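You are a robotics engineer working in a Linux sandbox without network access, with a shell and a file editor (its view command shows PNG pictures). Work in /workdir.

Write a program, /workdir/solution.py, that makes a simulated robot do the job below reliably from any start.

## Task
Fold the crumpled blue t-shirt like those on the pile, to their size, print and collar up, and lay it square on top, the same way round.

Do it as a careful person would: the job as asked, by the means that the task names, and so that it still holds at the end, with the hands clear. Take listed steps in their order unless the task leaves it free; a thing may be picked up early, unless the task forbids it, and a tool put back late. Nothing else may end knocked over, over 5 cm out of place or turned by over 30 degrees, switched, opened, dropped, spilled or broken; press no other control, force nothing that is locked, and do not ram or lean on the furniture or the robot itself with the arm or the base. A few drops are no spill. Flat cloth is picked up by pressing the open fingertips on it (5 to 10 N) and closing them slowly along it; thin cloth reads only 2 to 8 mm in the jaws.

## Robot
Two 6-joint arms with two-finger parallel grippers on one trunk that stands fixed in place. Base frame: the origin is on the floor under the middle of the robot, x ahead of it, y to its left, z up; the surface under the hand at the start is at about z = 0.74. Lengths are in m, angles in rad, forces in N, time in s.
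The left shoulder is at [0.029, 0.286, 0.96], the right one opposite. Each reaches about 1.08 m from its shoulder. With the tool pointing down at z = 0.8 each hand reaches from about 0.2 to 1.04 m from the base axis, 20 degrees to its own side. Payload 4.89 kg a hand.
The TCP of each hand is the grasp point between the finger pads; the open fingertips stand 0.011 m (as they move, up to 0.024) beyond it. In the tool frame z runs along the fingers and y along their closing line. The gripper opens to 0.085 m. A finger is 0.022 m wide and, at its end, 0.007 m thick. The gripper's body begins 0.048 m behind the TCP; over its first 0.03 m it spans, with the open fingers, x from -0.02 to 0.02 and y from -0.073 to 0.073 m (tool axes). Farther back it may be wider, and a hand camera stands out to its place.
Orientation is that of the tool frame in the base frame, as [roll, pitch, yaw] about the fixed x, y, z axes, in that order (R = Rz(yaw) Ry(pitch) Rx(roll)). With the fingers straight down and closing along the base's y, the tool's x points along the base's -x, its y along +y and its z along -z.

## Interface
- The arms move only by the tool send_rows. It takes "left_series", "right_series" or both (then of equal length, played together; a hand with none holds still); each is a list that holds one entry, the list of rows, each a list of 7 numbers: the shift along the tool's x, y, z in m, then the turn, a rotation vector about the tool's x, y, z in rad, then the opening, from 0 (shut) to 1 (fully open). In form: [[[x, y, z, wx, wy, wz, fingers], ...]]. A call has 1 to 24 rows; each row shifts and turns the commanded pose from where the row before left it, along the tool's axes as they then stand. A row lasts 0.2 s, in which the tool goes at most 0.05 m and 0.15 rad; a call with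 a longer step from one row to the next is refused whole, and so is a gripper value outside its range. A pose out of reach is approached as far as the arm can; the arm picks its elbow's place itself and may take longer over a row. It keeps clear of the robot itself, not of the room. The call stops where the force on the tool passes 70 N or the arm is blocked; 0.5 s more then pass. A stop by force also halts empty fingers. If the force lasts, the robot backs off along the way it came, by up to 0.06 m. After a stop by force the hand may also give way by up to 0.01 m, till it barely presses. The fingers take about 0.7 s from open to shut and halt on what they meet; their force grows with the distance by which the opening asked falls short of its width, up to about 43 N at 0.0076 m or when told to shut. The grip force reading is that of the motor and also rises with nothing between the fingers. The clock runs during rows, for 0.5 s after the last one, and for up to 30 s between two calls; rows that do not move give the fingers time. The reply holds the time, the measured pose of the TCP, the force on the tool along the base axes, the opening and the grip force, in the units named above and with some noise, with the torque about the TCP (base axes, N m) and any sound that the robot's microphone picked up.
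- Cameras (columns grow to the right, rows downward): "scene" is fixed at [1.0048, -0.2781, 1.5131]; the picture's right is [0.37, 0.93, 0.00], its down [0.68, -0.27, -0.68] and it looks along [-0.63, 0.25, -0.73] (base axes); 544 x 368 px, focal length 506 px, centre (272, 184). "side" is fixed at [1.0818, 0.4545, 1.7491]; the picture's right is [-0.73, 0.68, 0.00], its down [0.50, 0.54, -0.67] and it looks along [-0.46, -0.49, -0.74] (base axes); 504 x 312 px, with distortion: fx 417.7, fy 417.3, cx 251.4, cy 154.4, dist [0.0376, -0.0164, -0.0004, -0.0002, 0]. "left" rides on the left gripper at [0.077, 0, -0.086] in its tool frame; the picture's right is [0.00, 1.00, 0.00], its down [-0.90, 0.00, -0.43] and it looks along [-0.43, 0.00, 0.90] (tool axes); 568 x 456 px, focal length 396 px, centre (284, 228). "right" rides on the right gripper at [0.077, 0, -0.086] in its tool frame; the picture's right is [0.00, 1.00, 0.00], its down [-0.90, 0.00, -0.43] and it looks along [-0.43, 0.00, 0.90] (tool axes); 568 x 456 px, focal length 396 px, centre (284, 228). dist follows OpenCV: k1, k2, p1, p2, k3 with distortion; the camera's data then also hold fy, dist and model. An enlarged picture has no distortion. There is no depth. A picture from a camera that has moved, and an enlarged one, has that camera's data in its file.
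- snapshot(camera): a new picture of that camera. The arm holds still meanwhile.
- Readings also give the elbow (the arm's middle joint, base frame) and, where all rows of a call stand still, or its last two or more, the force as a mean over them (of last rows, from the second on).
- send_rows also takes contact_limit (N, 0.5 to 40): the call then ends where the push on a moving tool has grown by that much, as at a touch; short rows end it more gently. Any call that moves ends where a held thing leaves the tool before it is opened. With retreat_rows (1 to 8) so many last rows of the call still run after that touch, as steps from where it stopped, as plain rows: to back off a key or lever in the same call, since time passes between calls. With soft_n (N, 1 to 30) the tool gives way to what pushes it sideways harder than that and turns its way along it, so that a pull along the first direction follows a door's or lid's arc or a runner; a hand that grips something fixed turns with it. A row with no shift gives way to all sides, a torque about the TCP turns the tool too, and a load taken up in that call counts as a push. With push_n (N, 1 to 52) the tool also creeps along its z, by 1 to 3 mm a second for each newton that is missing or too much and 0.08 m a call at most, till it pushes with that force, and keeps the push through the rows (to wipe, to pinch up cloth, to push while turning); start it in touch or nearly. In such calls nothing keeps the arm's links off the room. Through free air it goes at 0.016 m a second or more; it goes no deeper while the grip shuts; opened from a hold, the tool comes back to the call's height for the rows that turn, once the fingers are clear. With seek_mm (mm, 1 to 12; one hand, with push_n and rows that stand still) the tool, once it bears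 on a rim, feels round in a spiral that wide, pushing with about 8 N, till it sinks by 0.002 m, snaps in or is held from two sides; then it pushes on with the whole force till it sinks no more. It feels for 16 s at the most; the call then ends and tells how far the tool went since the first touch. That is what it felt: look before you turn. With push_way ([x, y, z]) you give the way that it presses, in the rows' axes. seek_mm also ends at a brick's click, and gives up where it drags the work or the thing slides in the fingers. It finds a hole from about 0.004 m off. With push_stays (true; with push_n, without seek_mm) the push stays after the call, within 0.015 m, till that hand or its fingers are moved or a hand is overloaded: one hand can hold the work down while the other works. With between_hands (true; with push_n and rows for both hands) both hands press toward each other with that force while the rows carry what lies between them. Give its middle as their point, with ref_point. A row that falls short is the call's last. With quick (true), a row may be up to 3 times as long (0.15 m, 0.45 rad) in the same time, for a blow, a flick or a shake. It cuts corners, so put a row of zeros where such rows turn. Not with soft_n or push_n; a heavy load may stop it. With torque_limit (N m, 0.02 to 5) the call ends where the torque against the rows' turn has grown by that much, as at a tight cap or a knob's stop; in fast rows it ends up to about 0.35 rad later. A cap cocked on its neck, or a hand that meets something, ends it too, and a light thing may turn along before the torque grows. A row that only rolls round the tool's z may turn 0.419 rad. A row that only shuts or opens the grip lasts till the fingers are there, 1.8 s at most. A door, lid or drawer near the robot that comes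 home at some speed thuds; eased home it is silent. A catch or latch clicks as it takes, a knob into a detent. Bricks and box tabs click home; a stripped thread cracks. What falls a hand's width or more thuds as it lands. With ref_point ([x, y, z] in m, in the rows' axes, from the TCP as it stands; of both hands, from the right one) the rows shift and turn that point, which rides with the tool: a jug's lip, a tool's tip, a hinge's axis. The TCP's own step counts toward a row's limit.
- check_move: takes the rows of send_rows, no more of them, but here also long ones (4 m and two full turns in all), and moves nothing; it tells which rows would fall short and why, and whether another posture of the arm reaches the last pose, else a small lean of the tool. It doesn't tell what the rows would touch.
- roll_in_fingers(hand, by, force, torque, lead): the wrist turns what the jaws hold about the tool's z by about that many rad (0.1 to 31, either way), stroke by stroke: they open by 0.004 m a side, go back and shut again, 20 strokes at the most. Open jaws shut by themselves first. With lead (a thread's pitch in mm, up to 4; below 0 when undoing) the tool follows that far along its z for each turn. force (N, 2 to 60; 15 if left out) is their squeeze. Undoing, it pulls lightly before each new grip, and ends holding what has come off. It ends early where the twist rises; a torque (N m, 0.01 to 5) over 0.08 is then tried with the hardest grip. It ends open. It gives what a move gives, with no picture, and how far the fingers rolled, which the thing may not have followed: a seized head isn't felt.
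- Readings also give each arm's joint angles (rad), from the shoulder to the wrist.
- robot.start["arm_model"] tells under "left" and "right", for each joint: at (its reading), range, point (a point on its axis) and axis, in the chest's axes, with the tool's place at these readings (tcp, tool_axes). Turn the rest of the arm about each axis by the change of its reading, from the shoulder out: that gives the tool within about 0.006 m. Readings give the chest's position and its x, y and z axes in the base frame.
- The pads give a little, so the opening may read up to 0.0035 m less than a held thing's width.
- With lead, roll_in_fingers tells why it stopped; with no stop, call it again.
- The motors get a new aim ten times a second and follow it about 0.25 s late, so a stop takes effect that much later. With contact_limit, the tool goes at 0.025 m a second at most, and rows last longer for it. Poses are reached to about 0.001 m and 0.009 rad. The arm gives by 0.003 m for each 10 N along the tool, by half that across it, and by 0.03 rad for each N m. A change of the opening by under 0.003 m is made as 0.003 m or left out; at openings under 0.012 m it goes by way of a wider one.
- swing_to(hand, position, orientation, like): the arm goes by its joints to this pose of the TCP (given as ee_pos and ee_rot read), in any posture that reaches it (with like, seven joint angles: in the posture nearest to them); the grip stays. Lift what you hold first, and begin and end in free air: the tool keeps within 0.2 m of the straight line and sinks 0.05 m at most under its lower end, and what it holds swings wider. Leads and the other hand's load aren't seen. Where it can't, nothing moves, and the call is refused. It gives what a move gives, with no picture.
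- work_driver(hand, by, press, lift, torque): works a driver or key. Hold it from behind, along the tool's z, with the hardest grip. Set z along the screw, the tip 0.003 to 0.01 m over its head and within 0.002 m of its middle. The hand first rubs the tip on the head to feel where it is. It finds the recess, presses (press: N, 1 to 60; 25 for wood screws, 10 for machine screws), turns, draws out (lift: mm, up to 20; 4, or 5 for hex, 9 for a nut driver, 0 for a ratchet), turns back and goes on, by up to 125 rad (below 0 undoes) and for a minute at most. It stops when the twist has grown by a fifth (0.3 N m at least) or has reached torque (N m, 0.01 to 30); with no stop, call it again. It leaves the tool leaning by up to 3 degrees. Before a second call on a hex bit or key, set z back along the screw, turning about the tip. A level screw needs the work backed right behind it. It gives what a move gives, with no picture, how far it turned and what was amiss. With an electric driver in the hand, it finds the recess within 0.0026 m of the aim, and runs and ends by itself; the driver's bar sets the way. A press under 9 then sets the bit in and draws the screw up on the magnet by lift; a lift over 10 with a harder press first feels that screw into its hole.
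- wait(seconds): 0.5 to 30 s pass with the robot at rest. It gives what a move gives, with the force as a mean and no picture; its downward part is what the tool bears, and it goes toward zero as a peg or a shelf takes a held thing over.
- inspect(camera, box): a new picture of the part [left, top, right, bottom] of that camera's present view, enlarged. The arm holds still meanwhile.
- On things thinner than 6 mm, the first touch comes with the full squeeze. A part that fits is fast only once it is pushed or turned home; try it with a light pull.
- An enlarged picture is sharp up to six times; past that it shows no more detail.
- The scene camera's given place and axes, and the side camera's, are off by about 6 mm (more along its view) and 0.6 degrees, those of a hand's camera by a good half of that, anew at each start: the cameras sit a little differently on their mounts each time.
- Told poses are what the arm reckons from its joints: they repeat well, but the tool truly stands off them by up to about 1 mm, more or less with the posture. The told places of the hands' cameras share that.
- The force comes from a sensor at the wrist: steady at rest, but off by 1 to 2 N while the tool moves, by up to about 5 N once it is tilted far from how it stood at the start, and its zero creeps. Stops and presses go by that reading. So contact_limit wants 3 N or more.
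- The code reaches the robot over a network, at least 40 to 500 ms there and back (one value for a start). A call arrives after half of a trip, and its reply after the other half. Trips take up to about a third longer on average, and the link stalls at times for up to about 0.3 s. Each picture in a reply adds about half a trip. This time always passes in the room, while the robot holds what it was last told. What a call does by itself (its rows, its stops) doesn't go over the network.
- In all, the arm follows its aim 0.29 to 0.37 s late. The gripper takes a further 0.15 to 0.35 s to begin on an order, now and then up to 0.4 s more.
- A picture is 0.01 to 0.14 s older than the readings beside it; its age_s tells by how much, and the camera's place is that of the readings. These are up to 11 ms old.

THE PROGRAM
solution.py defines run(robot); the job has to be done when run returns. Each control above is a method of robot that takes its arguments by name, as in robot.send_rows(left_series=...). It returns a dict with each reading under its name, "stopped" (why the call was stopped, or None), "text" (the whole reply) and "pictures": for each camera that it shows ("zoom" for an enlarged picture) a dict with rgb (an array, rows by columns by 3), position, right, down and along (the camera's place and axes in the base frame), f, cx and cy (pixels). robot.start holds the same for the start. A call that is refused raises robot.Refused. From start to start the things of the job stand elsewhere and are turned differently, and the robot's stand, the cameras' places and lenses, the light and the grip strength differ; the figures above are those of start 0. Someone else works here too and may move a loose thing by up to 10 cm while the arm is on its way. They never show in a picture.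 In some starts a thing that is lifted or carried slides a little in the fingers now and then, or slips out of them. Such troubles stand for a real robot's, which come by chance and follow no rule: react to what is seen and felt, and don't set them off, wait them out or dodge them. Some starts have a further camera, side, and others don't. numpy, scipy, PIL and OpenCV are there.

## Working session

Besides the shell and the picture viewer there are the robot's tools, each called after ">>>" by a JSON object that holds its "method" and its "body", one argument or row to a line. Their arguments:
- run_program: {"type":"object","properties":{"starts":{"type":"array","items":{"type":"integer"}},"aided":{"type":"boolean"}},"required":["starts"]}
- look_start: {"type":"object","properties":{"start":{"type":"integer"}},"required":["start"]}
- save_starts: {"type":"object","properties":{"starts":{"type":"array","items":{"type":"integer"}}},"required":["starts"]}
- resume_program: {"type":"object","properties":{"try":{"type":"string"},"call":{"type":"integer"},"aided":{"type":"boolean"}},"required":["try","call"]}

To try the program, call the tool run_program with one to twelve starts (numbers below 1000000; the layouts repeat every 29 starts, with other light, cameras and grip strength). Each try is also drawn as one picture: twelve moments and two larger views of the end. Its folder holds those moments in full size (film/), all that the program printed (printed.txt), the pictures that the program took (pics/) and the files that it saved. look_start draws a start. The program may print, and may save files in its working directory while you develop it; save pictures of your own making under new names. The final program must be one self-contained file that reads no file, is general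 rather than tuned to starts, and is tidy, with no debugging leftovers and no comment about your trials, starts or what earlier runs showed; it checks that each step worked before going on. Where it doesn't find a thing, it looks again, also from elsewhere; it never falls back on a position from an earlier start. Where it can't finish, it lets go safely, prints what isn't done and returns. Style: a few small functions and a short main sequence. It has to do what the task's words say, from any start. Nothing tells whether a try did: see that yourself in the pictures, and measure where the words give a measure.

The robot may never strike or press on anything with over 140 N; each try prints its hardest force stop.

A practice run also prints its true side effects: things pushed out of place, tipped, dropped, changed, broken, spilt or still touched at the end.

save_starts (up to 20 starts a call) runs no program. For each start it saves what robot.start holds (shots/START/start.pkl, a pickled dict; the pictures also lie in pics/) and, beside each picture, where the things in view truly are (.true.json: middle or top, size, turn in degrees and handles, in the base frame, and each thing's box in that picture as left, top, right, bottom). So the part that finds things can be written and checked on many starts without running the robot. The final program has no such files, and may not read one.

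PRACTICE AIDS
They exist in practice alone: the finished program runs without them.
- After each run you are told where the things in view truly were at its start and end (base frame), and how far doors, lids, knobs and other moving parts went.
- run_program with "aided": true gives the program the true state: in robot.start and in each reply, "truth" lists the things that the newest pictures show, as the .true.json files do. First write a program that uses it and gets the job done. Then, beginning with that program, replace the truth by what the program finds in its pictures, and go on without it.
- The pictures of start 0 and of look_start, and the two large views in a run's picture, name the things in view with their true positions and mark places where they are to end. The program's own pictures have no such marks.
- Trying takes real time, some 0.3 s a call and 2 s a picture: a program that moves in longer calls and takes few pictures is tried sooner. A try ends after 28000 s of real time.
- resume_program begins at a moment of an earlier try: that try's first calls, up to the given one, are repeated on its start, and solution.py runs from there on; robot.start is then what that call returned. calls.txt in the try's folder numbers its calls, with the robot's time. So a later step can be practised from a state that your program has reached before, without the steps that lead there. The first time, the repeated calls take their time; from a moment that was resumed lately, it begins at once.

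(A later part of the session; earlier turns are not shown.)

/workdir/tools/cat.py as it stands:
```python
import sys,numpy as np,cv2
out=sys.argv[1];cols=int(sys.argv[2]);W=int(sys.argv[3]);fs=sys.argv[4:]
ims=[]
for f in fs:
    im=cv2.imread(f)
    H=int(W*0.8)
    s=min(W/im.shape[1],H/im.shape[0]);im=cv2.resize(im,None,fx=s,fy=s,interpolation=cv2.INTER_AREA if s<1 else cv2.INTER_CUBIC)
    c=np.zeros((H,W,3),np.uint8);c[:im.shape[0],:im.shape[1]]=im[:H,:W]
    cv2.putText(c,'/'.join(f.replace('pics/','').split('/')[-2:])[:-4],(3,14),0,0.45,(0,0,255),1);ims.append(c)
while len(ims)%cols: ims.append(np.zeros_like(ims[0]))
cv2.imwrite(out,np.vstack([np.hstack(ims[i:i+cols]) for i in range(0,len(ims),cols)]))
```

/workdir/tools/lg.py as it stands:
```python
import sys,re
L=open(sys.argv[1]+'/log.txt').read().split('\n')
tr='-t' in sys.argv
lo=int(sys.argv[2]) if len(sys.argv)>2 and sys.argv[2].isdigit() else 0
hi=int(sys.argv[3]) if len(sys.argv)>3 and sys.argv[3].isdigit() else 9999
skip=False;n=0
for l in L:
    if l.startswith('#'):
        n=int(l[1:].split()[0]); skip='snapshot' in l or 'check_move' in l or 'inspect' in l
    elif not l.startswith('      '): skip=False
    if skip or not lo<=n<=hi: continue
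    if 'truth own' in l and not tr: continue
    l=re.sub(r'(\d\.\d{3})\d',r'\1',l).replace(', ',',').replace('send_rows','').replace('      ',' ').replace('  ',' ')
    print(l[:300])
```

View /workdir/view/a.png

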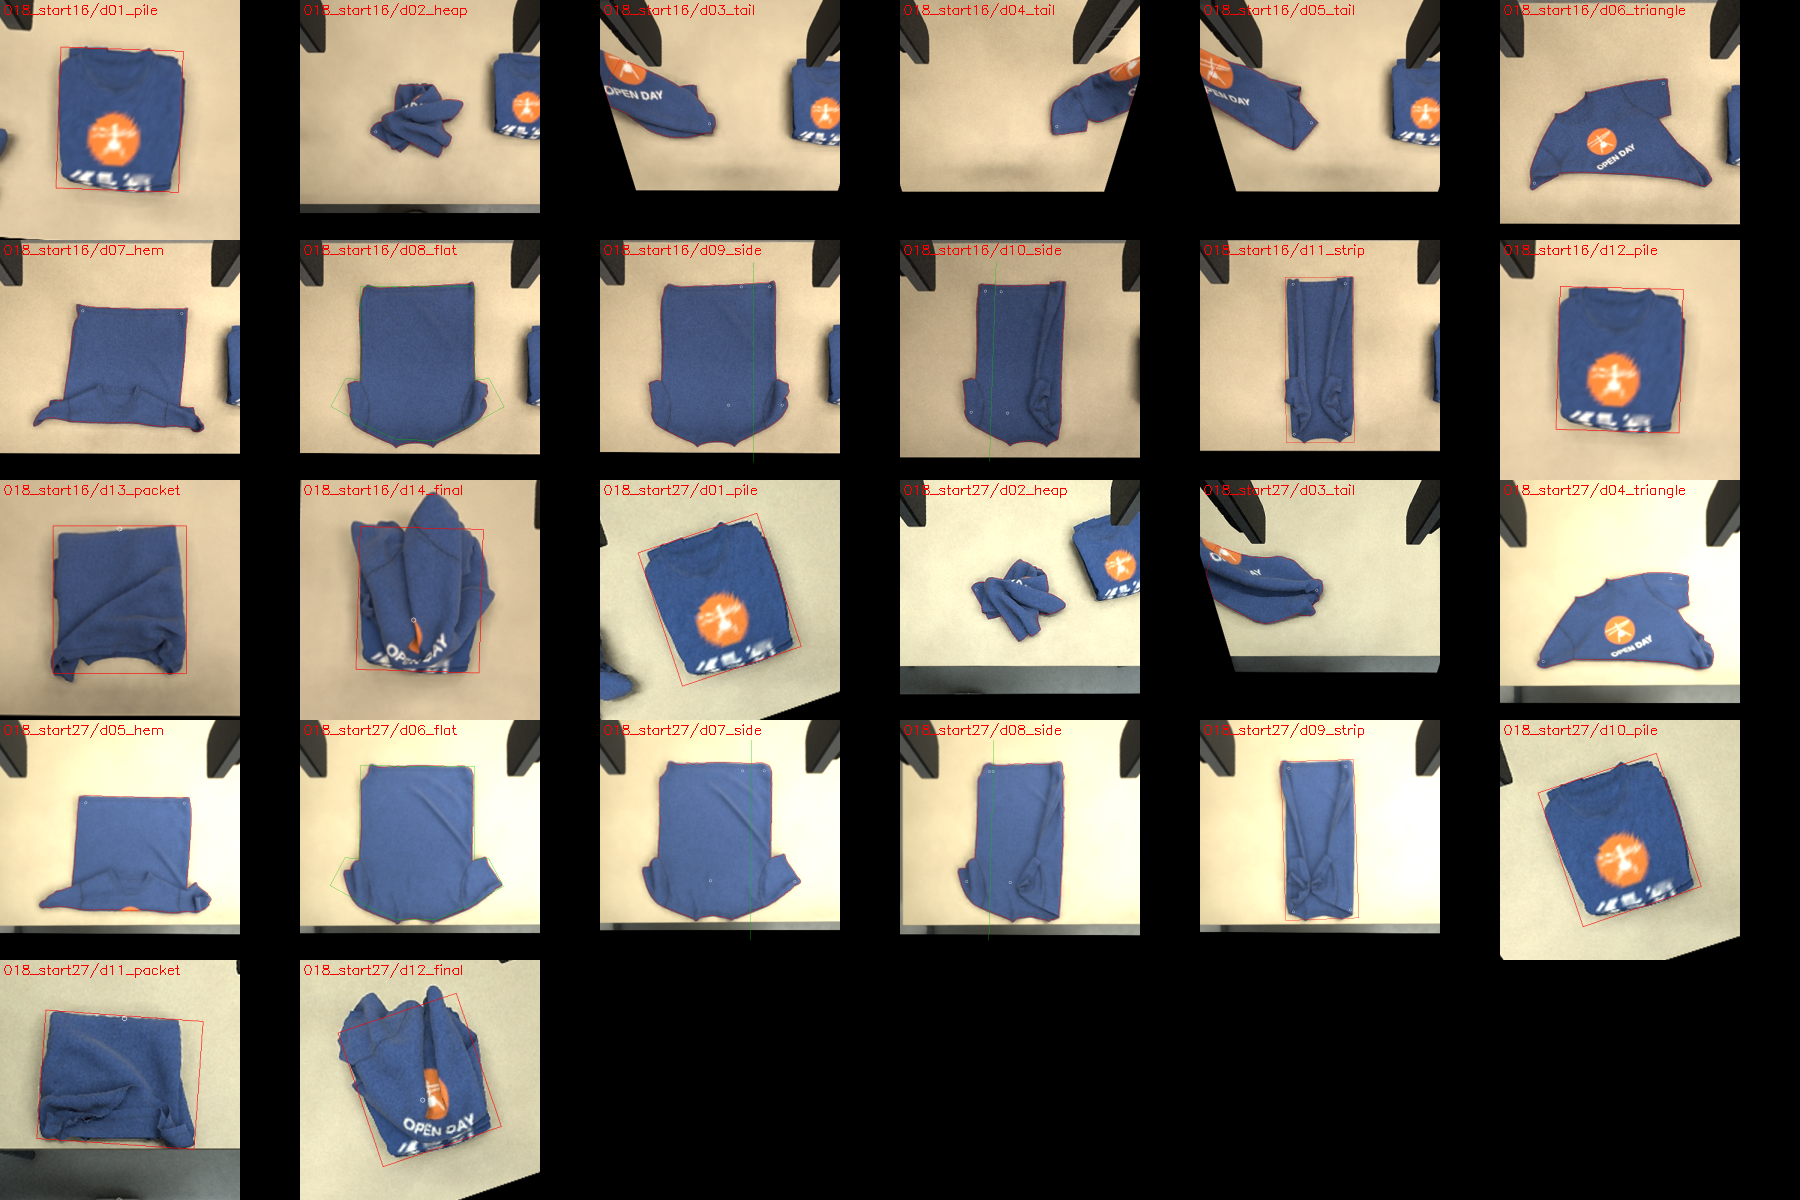

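```bash
cd /workdir; python tools/cat.py view/a.png 3 620 runs/018_start27/d0[789]*.png runs/018_start16/d1[013]*.png; python tools/lg.py runs/018_start27 46 57 | cut -c1-220;  python tools/lg.py runs/018_start27 33 42 | cut -c1-220
```

```text
>> flat 0.334 0.472 -0.465 -0.208
>> misfit 1.48 0.0 False
#47 t=120.0 real=7/475 [14]  L [0.474,-0.227,0.772] F[-0.1,0.0,-0.1] gap 0.034 0.1 | R [0.808,-0.137,0.770] F[0.1,-0.1,0.1] gap 0.033 0.1
#48 t=126.6 real=41/515 [4] {'push_n': 7} L [0.474,-0.228,0.766] F[1.7,-0.2,7.1] gap 0.002 23.0 | R [0.808,-0.137,0.766] F[0.4,0.7,7.2] gap 0.006 3.6
#49 t=130.8 real=26/541 [16]  L [0.478,0.025,0.777] F[0.2,0.1,1.3] gap 0.002 22.3 | R [0.808,-0.071,0.777] F[-0.1,-0.3,1.0] gap 0.005 3.0
#50 t=132.3 real=8/549 [1]  L [0.478,0.025,0.777] F[0.1,-0.3,0.1] gap 0.029 0.2 | R [0.808,-0.071,0.776] F[-0.2,-0.4,0.4] gap 0.029 0.1
#51 t=136.1 real=8/556 [14]  L [0.447,0.009,1.293] F[-0.4,-0.1,-0.3] gap 0.085 0.0 | R [0.448,-0.371,1.072] F[0.3,0.0,-0.3] gap 0.029 0.0
>> edge [-0.0,-0.092] -1.1
#53 t=141.2 real=5/562 [17]  L [0.811,0.134,0.770] F[0.1,0.0,0.5] gap 0.035 0.1 | R [0.483,0.200,0.768] F[0.5,-0.4,1.2] gap 0.035 0.2
#54 t=147.8 real=38/601 [4] {'push_n': 7} L [0.811,0.134,0.767] F[-0.1,0.9,6.1] gap 0.003 22.9 | R [0.484,0.200,0.767] F[1.5,-0.4,7.7] gap 0.004 7.8
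#55 t=150.3 real=15/616 [8]  L [0.812,0.124,0.776] F[-0.9,0.5,-0.1] gap 0.003 22.9 | R [0.479,0.072,0.777] F[1.4,0.3,1.6] gap 0.004 7.2
#56 t=152.0 real=9/625 [1]  L [0.812,0.124,0.776] F[0.0,1.0,-0.2] gap 0.029 0.0 | R [0.479,0.072,0.777] F[0.3,0.2,0.7] gap 0.030 0.0
#57 t=156.2 real=9/634 [16]  L [0.458,0.002,1.296] F[0.3,-0.1,-0.6] gap 0.085 0.1 | R [0.448,-0.378,1.074] F[0.4,0.2,-0.2] gap 0.030 0.0
#33 t=77.7 real=7/327 [3]  L [0.71,0.239,1.164] F[-0.4,-3.9,-0.5] gap 0.003 22.6 | R [0.710,-0.240,1.163] F[0.2,4.0,-0.4] gap 0.003 23.0
>> stretch 0.482 7.09
#34 t=82.2 real=25/352 [18]  L [0.418,0.228,0.780] F[0.3,-0.8,-0.1] gap 0.003 22.4 | R [0.419,-0.229,0.779] F[0.7,0.8,0.1] gap 0.003 22.9
#35 t=83.9 real=10/361 [1]  L [0.418,0.228,0.780] F[0.4,0.3,0.3] gap 0.039 0.1 | R [0.419,-0.229,0.779] F[0.5,0.1,0.0] gap 0.039 0.1
#36 t=87.6 real=7/368 [14]  L [0.457,0.0,1.293] F[0.3,0.3,0.0] gap 0.085 0.0 | R [0.451,-0.379,1.074] F[-0.1,-0.1,-0.4] gap 0.039 0.1
>> hem 0.295
#38 t=92.4 real=4/374 [15]  L [0.721,0.100,0.771] F[0.4,0.0,0.2] gap 0.040 0.0 | R [0.721,-0.193,0.772] F[0.3,0.4,-0.2] gap 0.039 0.1
#39 t=96.3 real=21/394 [4] {'push_n': 7} L [0.722,0.099,0.766] F[0.2,-1.8,7.3] gap 0.003 22.7 | R [0.722,-0.192,0.765] F[0.0,2.4,7.3] gap 0.003 22.8
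#40 t=100.0 real=20/414 [14]  L [0.461,0.148,1.261] F[0.3,-3.4,-0.7] gap 0.003 22.9 | R [0.461,-0.147,1.260] F[0.9,2.9,-0.9] gap 0.003 22.7
#41 t=101.6 real=7/422 [3]  L [0.459,0.147,1.264] F[0.0,-2.5,-0.7] gap 0.003 22.4 | R [0.459,-0.147,1.264] F[0.4,2.6,-0.7] gap 0.003 22.2
>> stretch 0.295 5.39
#42 t=103.1 real=7/429 [3]  L [0.460,0.153,1.264] F[0.3,-5.3,-0.3] gap 0.003 23.0 | R [0.460,-0.152,1.264] F[0.1,5.6,-0.5] gap 0.003 22.7
>> stretch 0.307 10.23
```

View /workdir/view/a.png

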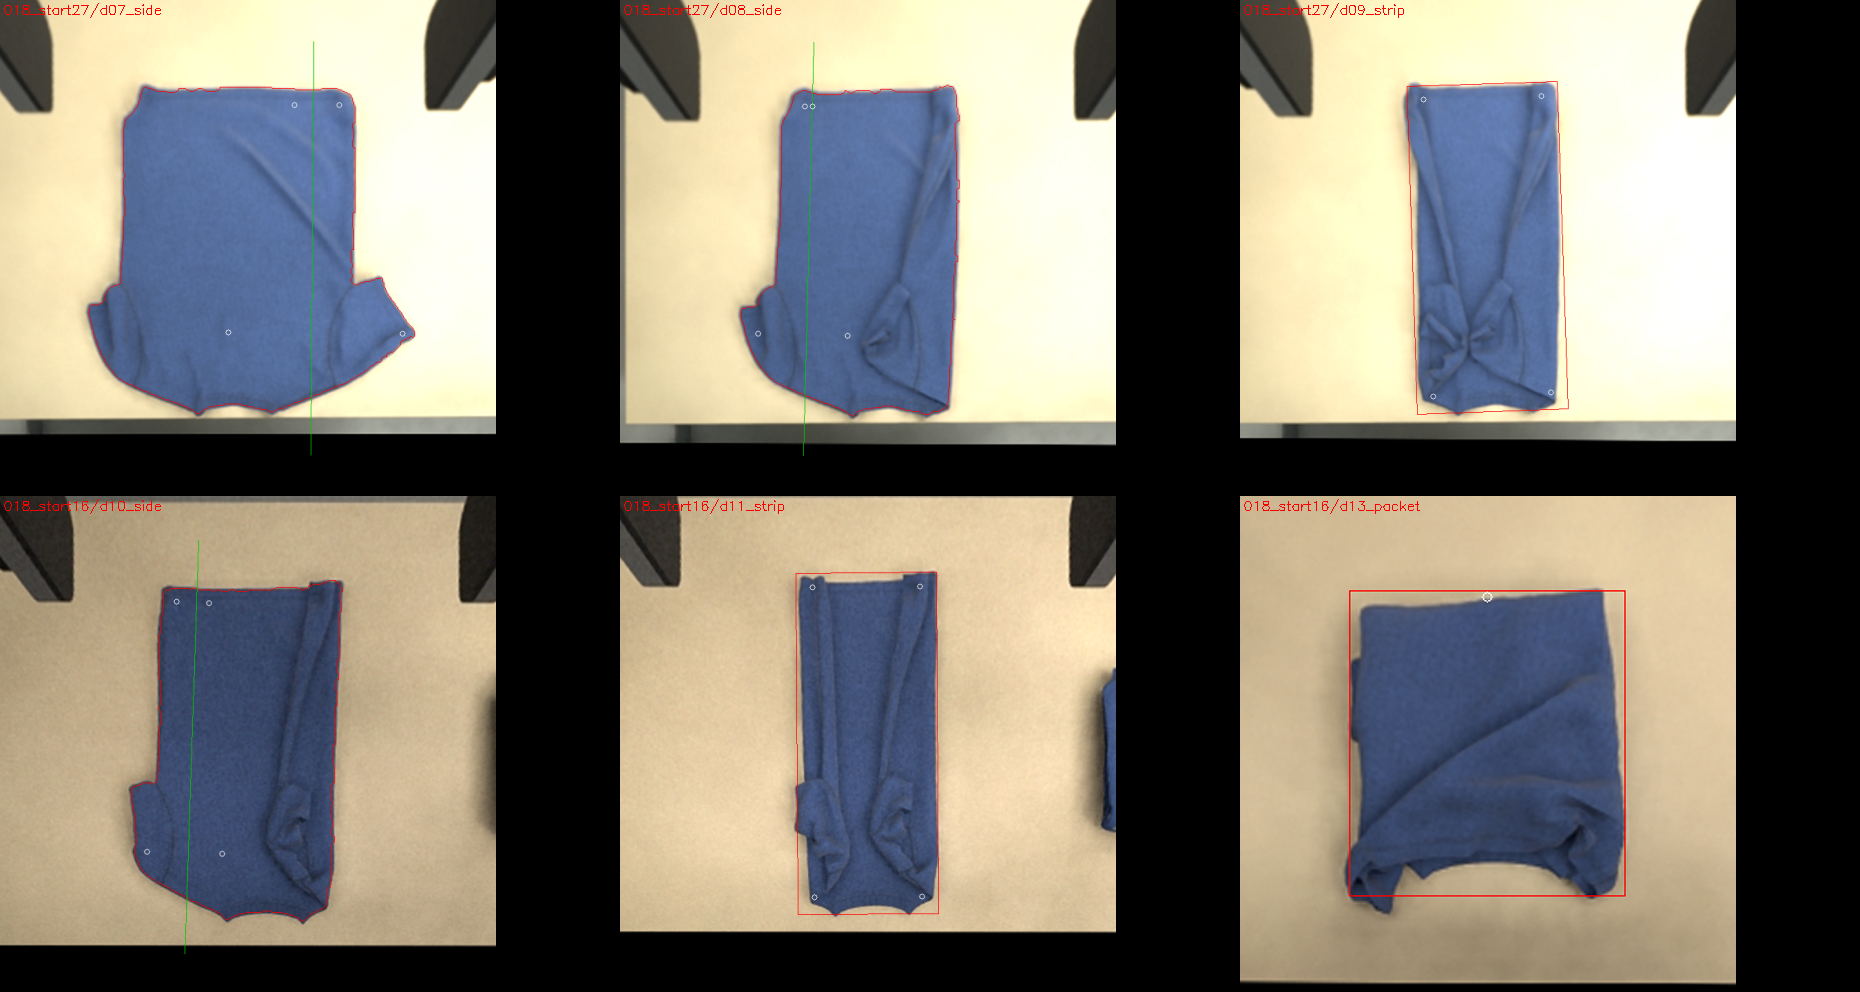

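```bash
cd /workdir; python tools/cat.py view/a.png 6 330 runs/018_start15/d0[2-9]*.png runs/018_start24/d0[2-9]*.png runs/018_start0/d0[2-9]*.png runs/011_start16/pics/11[89]_s*.png runs/011_start16/pics/12[1245]_s*.png; grep -h -A1 push_n runs/018*/log.txt | grep push_n | sed 's/send_rows//;s/F\[[^]]*\]//g' | cut -c1-170 | head -40; python tools/lg.py runs/018_start0 54 56; grep -h '>> stretch' runs/018_start24/log.txt | tr '\n' ' '
```

```text
#11 t=16.2 real=14/30  [4] {'push_n': 7}  L [0.5719, 0.0716, 0.7663]  gap 0.0029 43.3
#17 t=31.3 real=29/131  [4] {'push_n': 7}  R [0.5536, 0.0017, 0.7672]  gap 0.0043 42.7
#29 t=59.9 real=36/261  [4] {'push_n': 7}  L [0.4822, 0.3399, 0.766]  gap 0.0031 42.9 | R [0.806, -0.0329, 0.7656]  gap 0.0036 13.3
#41 t=85.4 real=10/364  [4] {'push_n': 7}  L [0.7925, 0.2119, 0.766]  gap 0.0024 43.2 | R [0.7851, -0.0774, 0.7674]  gap 0.0031 42.6
#50 t=110.0 real=17/455  [4] {'push_n': 7}  L [0.5102, -0.1208, 0.7685]  gap 0.0043 42.9 | R [0.8695, -0.057, 0.7657]  gap 0.0036 41.8
#11 t=17.1 real=21/38  [4] {'push_n': 7}  L [0.5404, 0.2504, 0.7667]  gap 0.0036 24.1
#17 t=33.4 real=26/149  [4] {'push_n': 7}  R [0.5473, 0.0876, 0.771]  gap 0.005 24.1
#28 t=57.2 real=13/250  [4] {'push_n': 7}  L [0.3872, 0.4009, 0.7686]  gap 0.0036 24.2 | R [0.6127, 0.1309, 0.7664]  gap 0.0033 24.1
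#11 t=15.7 real=12/28  [4] {'push_n': 7}  L [0.4271, 0.1099, 0.7664]  gap 0.0031 26.2
#17 t=29.9 real=25/120  [4] {'push_n': 7}  R [0.4691, 0.0032, 0.772]  gap 0.0065 18.1
#31 t=61.7 real=30/289  [4] {'push_n': 7}  L [0.4602, 0.0577, 0.7664]  gap 0.0043 4.9
#47 t=90.7 real=10/435  [4] {'push_n': 7}  R [0.4725, -0.0018, 0.7665]  gap 0.0037 25.4
#60 t=116.7 real=11/528  [4] {'push_n': 7}  L [0.3707, 0.3247, 0.7664]  gap 0.0037 25.8 | R [0.669, -0.0585, 0.7668]  gap 0.0028 25.4
#72 t=142.5 real=16/630  [4] {'push_n': 7}  L [0.7075, 0.177, 0.7663]  gap 0.004 26.0 | R [0.6982, -0.1147, 0.7668]  gap 0.0028 25.7
#81 t=165.9 real=18/713  [4] {'push_n': 7}  L [0.4224, -0.1155, 0.7694]  gap 0.0043 25.6 | R [0.777, -0.0744, 0.7668]  gap 0.0028 25.4
#87 t=183.8 real=36/785  [4] {'push_n': 7}  L [0.7696, 0.2146, 0.7662]  gap 0.004 25.6 | R [0.4055, 0.2574, 0.7691]  gap 0.0065 5.4
#93 t=199.2 real=21/839  [4] {'push_n': 7}  L [0.7809, 0.1674, 0.7692]  gap 0.0047 26.1 | R [0.7826, 0.0133, 0.7695]  gap 0.0031 26.1
#103 t=221.6 real=11/919  [4] {'push_n': 7}  R [0.5302, 0.0924, 0.7686]  gap 0.0037 25.9
#11 t=19.9 real=14/32  [4] {'push_n': 7}  L [0.5014, 0.0506, 0.7664]  gap 0.003 34.6
#17 t=39.9 real=56/170  [4] {'push_n': 7}  R [0.4528, 0.0169, 0.7698]  gap 0.0059 15.6
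#31 t=75.8 real=39/369  [4] {'push_n': 7}  L [0.4841, 0.0627, 0.769]  gap 0.0063 16.0
#44 t=105.8 real=12/512  [4] {'push_n': 7}  R [0.4911, 0.047, 0.7667]  gap 0.0033 34.4
#11 t=19.8 real=19/38  [4] {'push_n': 7}  L [0.8099, 0.0622, 0.7662]  gap 0.0023 23.9
#11 t=20.8 real=15/35  [4] {'push_n': 7}  L [0.592, -0.1919, 0.7667]  gap 0.0033 23.5
#17 t=41.0 real=46/164  [4] {'push_n': 7}  R [0.5619, -0.0892, 0.7695]  gap 0.006 6.1
#28 t=68.1 real=23/276  [4] {'push_n': 7}  L [0.4238, 0.2277, 0.7671]  gap 0.0039 22.7 | R [0.6727, -0.1517, 0.7668]  gap 0.0033 23.4
#39 t=96.3 real=21/394  [4] {'push_n': 7}  L [0.7224, 0.099, 0.7668]  gap 0.0036 22.7 | R [0.7226, -0.1923, 0.7659]  gap 0.0039 22.8
#48 t=126.6 real=41/515  [4] {'push_n': 7}  L [0.4747, -0.2282, 0.7666]  gap 0.0027 23.0 | R [0.8085, -0.1373, 0.7662]  gap 0.006 3.6
#54 t=147.8 real=38/601  [4] {'push_n': 7}  L [0.8117, 0.1341, 0.7674]  gap 0.0036 22.9 | R [0.4847, 0.2001, 0.7678]  gap 0.0045 7.8
#60 t=167.8 real=38/678  [4] {'push_n': 7}  L [0.8221, 0.1169, 0.7679]  gap 0.0045 4.7 | R [0.8297, -0.0588, 0.768]  gap 0.0069 10.6
#70 t=195.1 real=17/756  [4] {'push_n': 7}  R [0.5772, 0.0034, 0.7704]  gap 0.0033 22.6
>> edge [-0.0,-0.084] -4.231
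#55 t=123.3 real=3/492 [17]  L [0.866,0.212,0.837] F[0.2,0.1,0.3] gap 0.034 0.2 | R [0.510,0.307,0.833] F[0.5,-0.6,-1.0] gap 0.035 0.1
 note left hand out of reach,approached as far as the arm can: row 15 (row 15: the arm would meet the other arm; short by 0.006 m and 0.0 rad)
>> SETBACK the left hand fell short
#56 t=124.6 real=1/493 [1]  L [0.866,0.212,0.837] F[0.5,-0.1,0.1] gap 0.040 0.1 | R [0.511,0.307,0.834] F[-0.1,-0.6,-0.7] gap 0.040 0.1

>> stretch 0.422 0.83 >> stretch 0.446 1.24 >> stretch 0.47 2.22 >> stretch 0.494 4.17 >> stretch 0.363 0.57 >> stretch 0.387 1.46 >> stretch 0.411 5.16 >> stretch 0.396 0.71 >> stretch 0.42 1.16 >> stretch 0.444 1.3 >> stretch 0.468 1.65 >> stretch 0.492 4.1 
```

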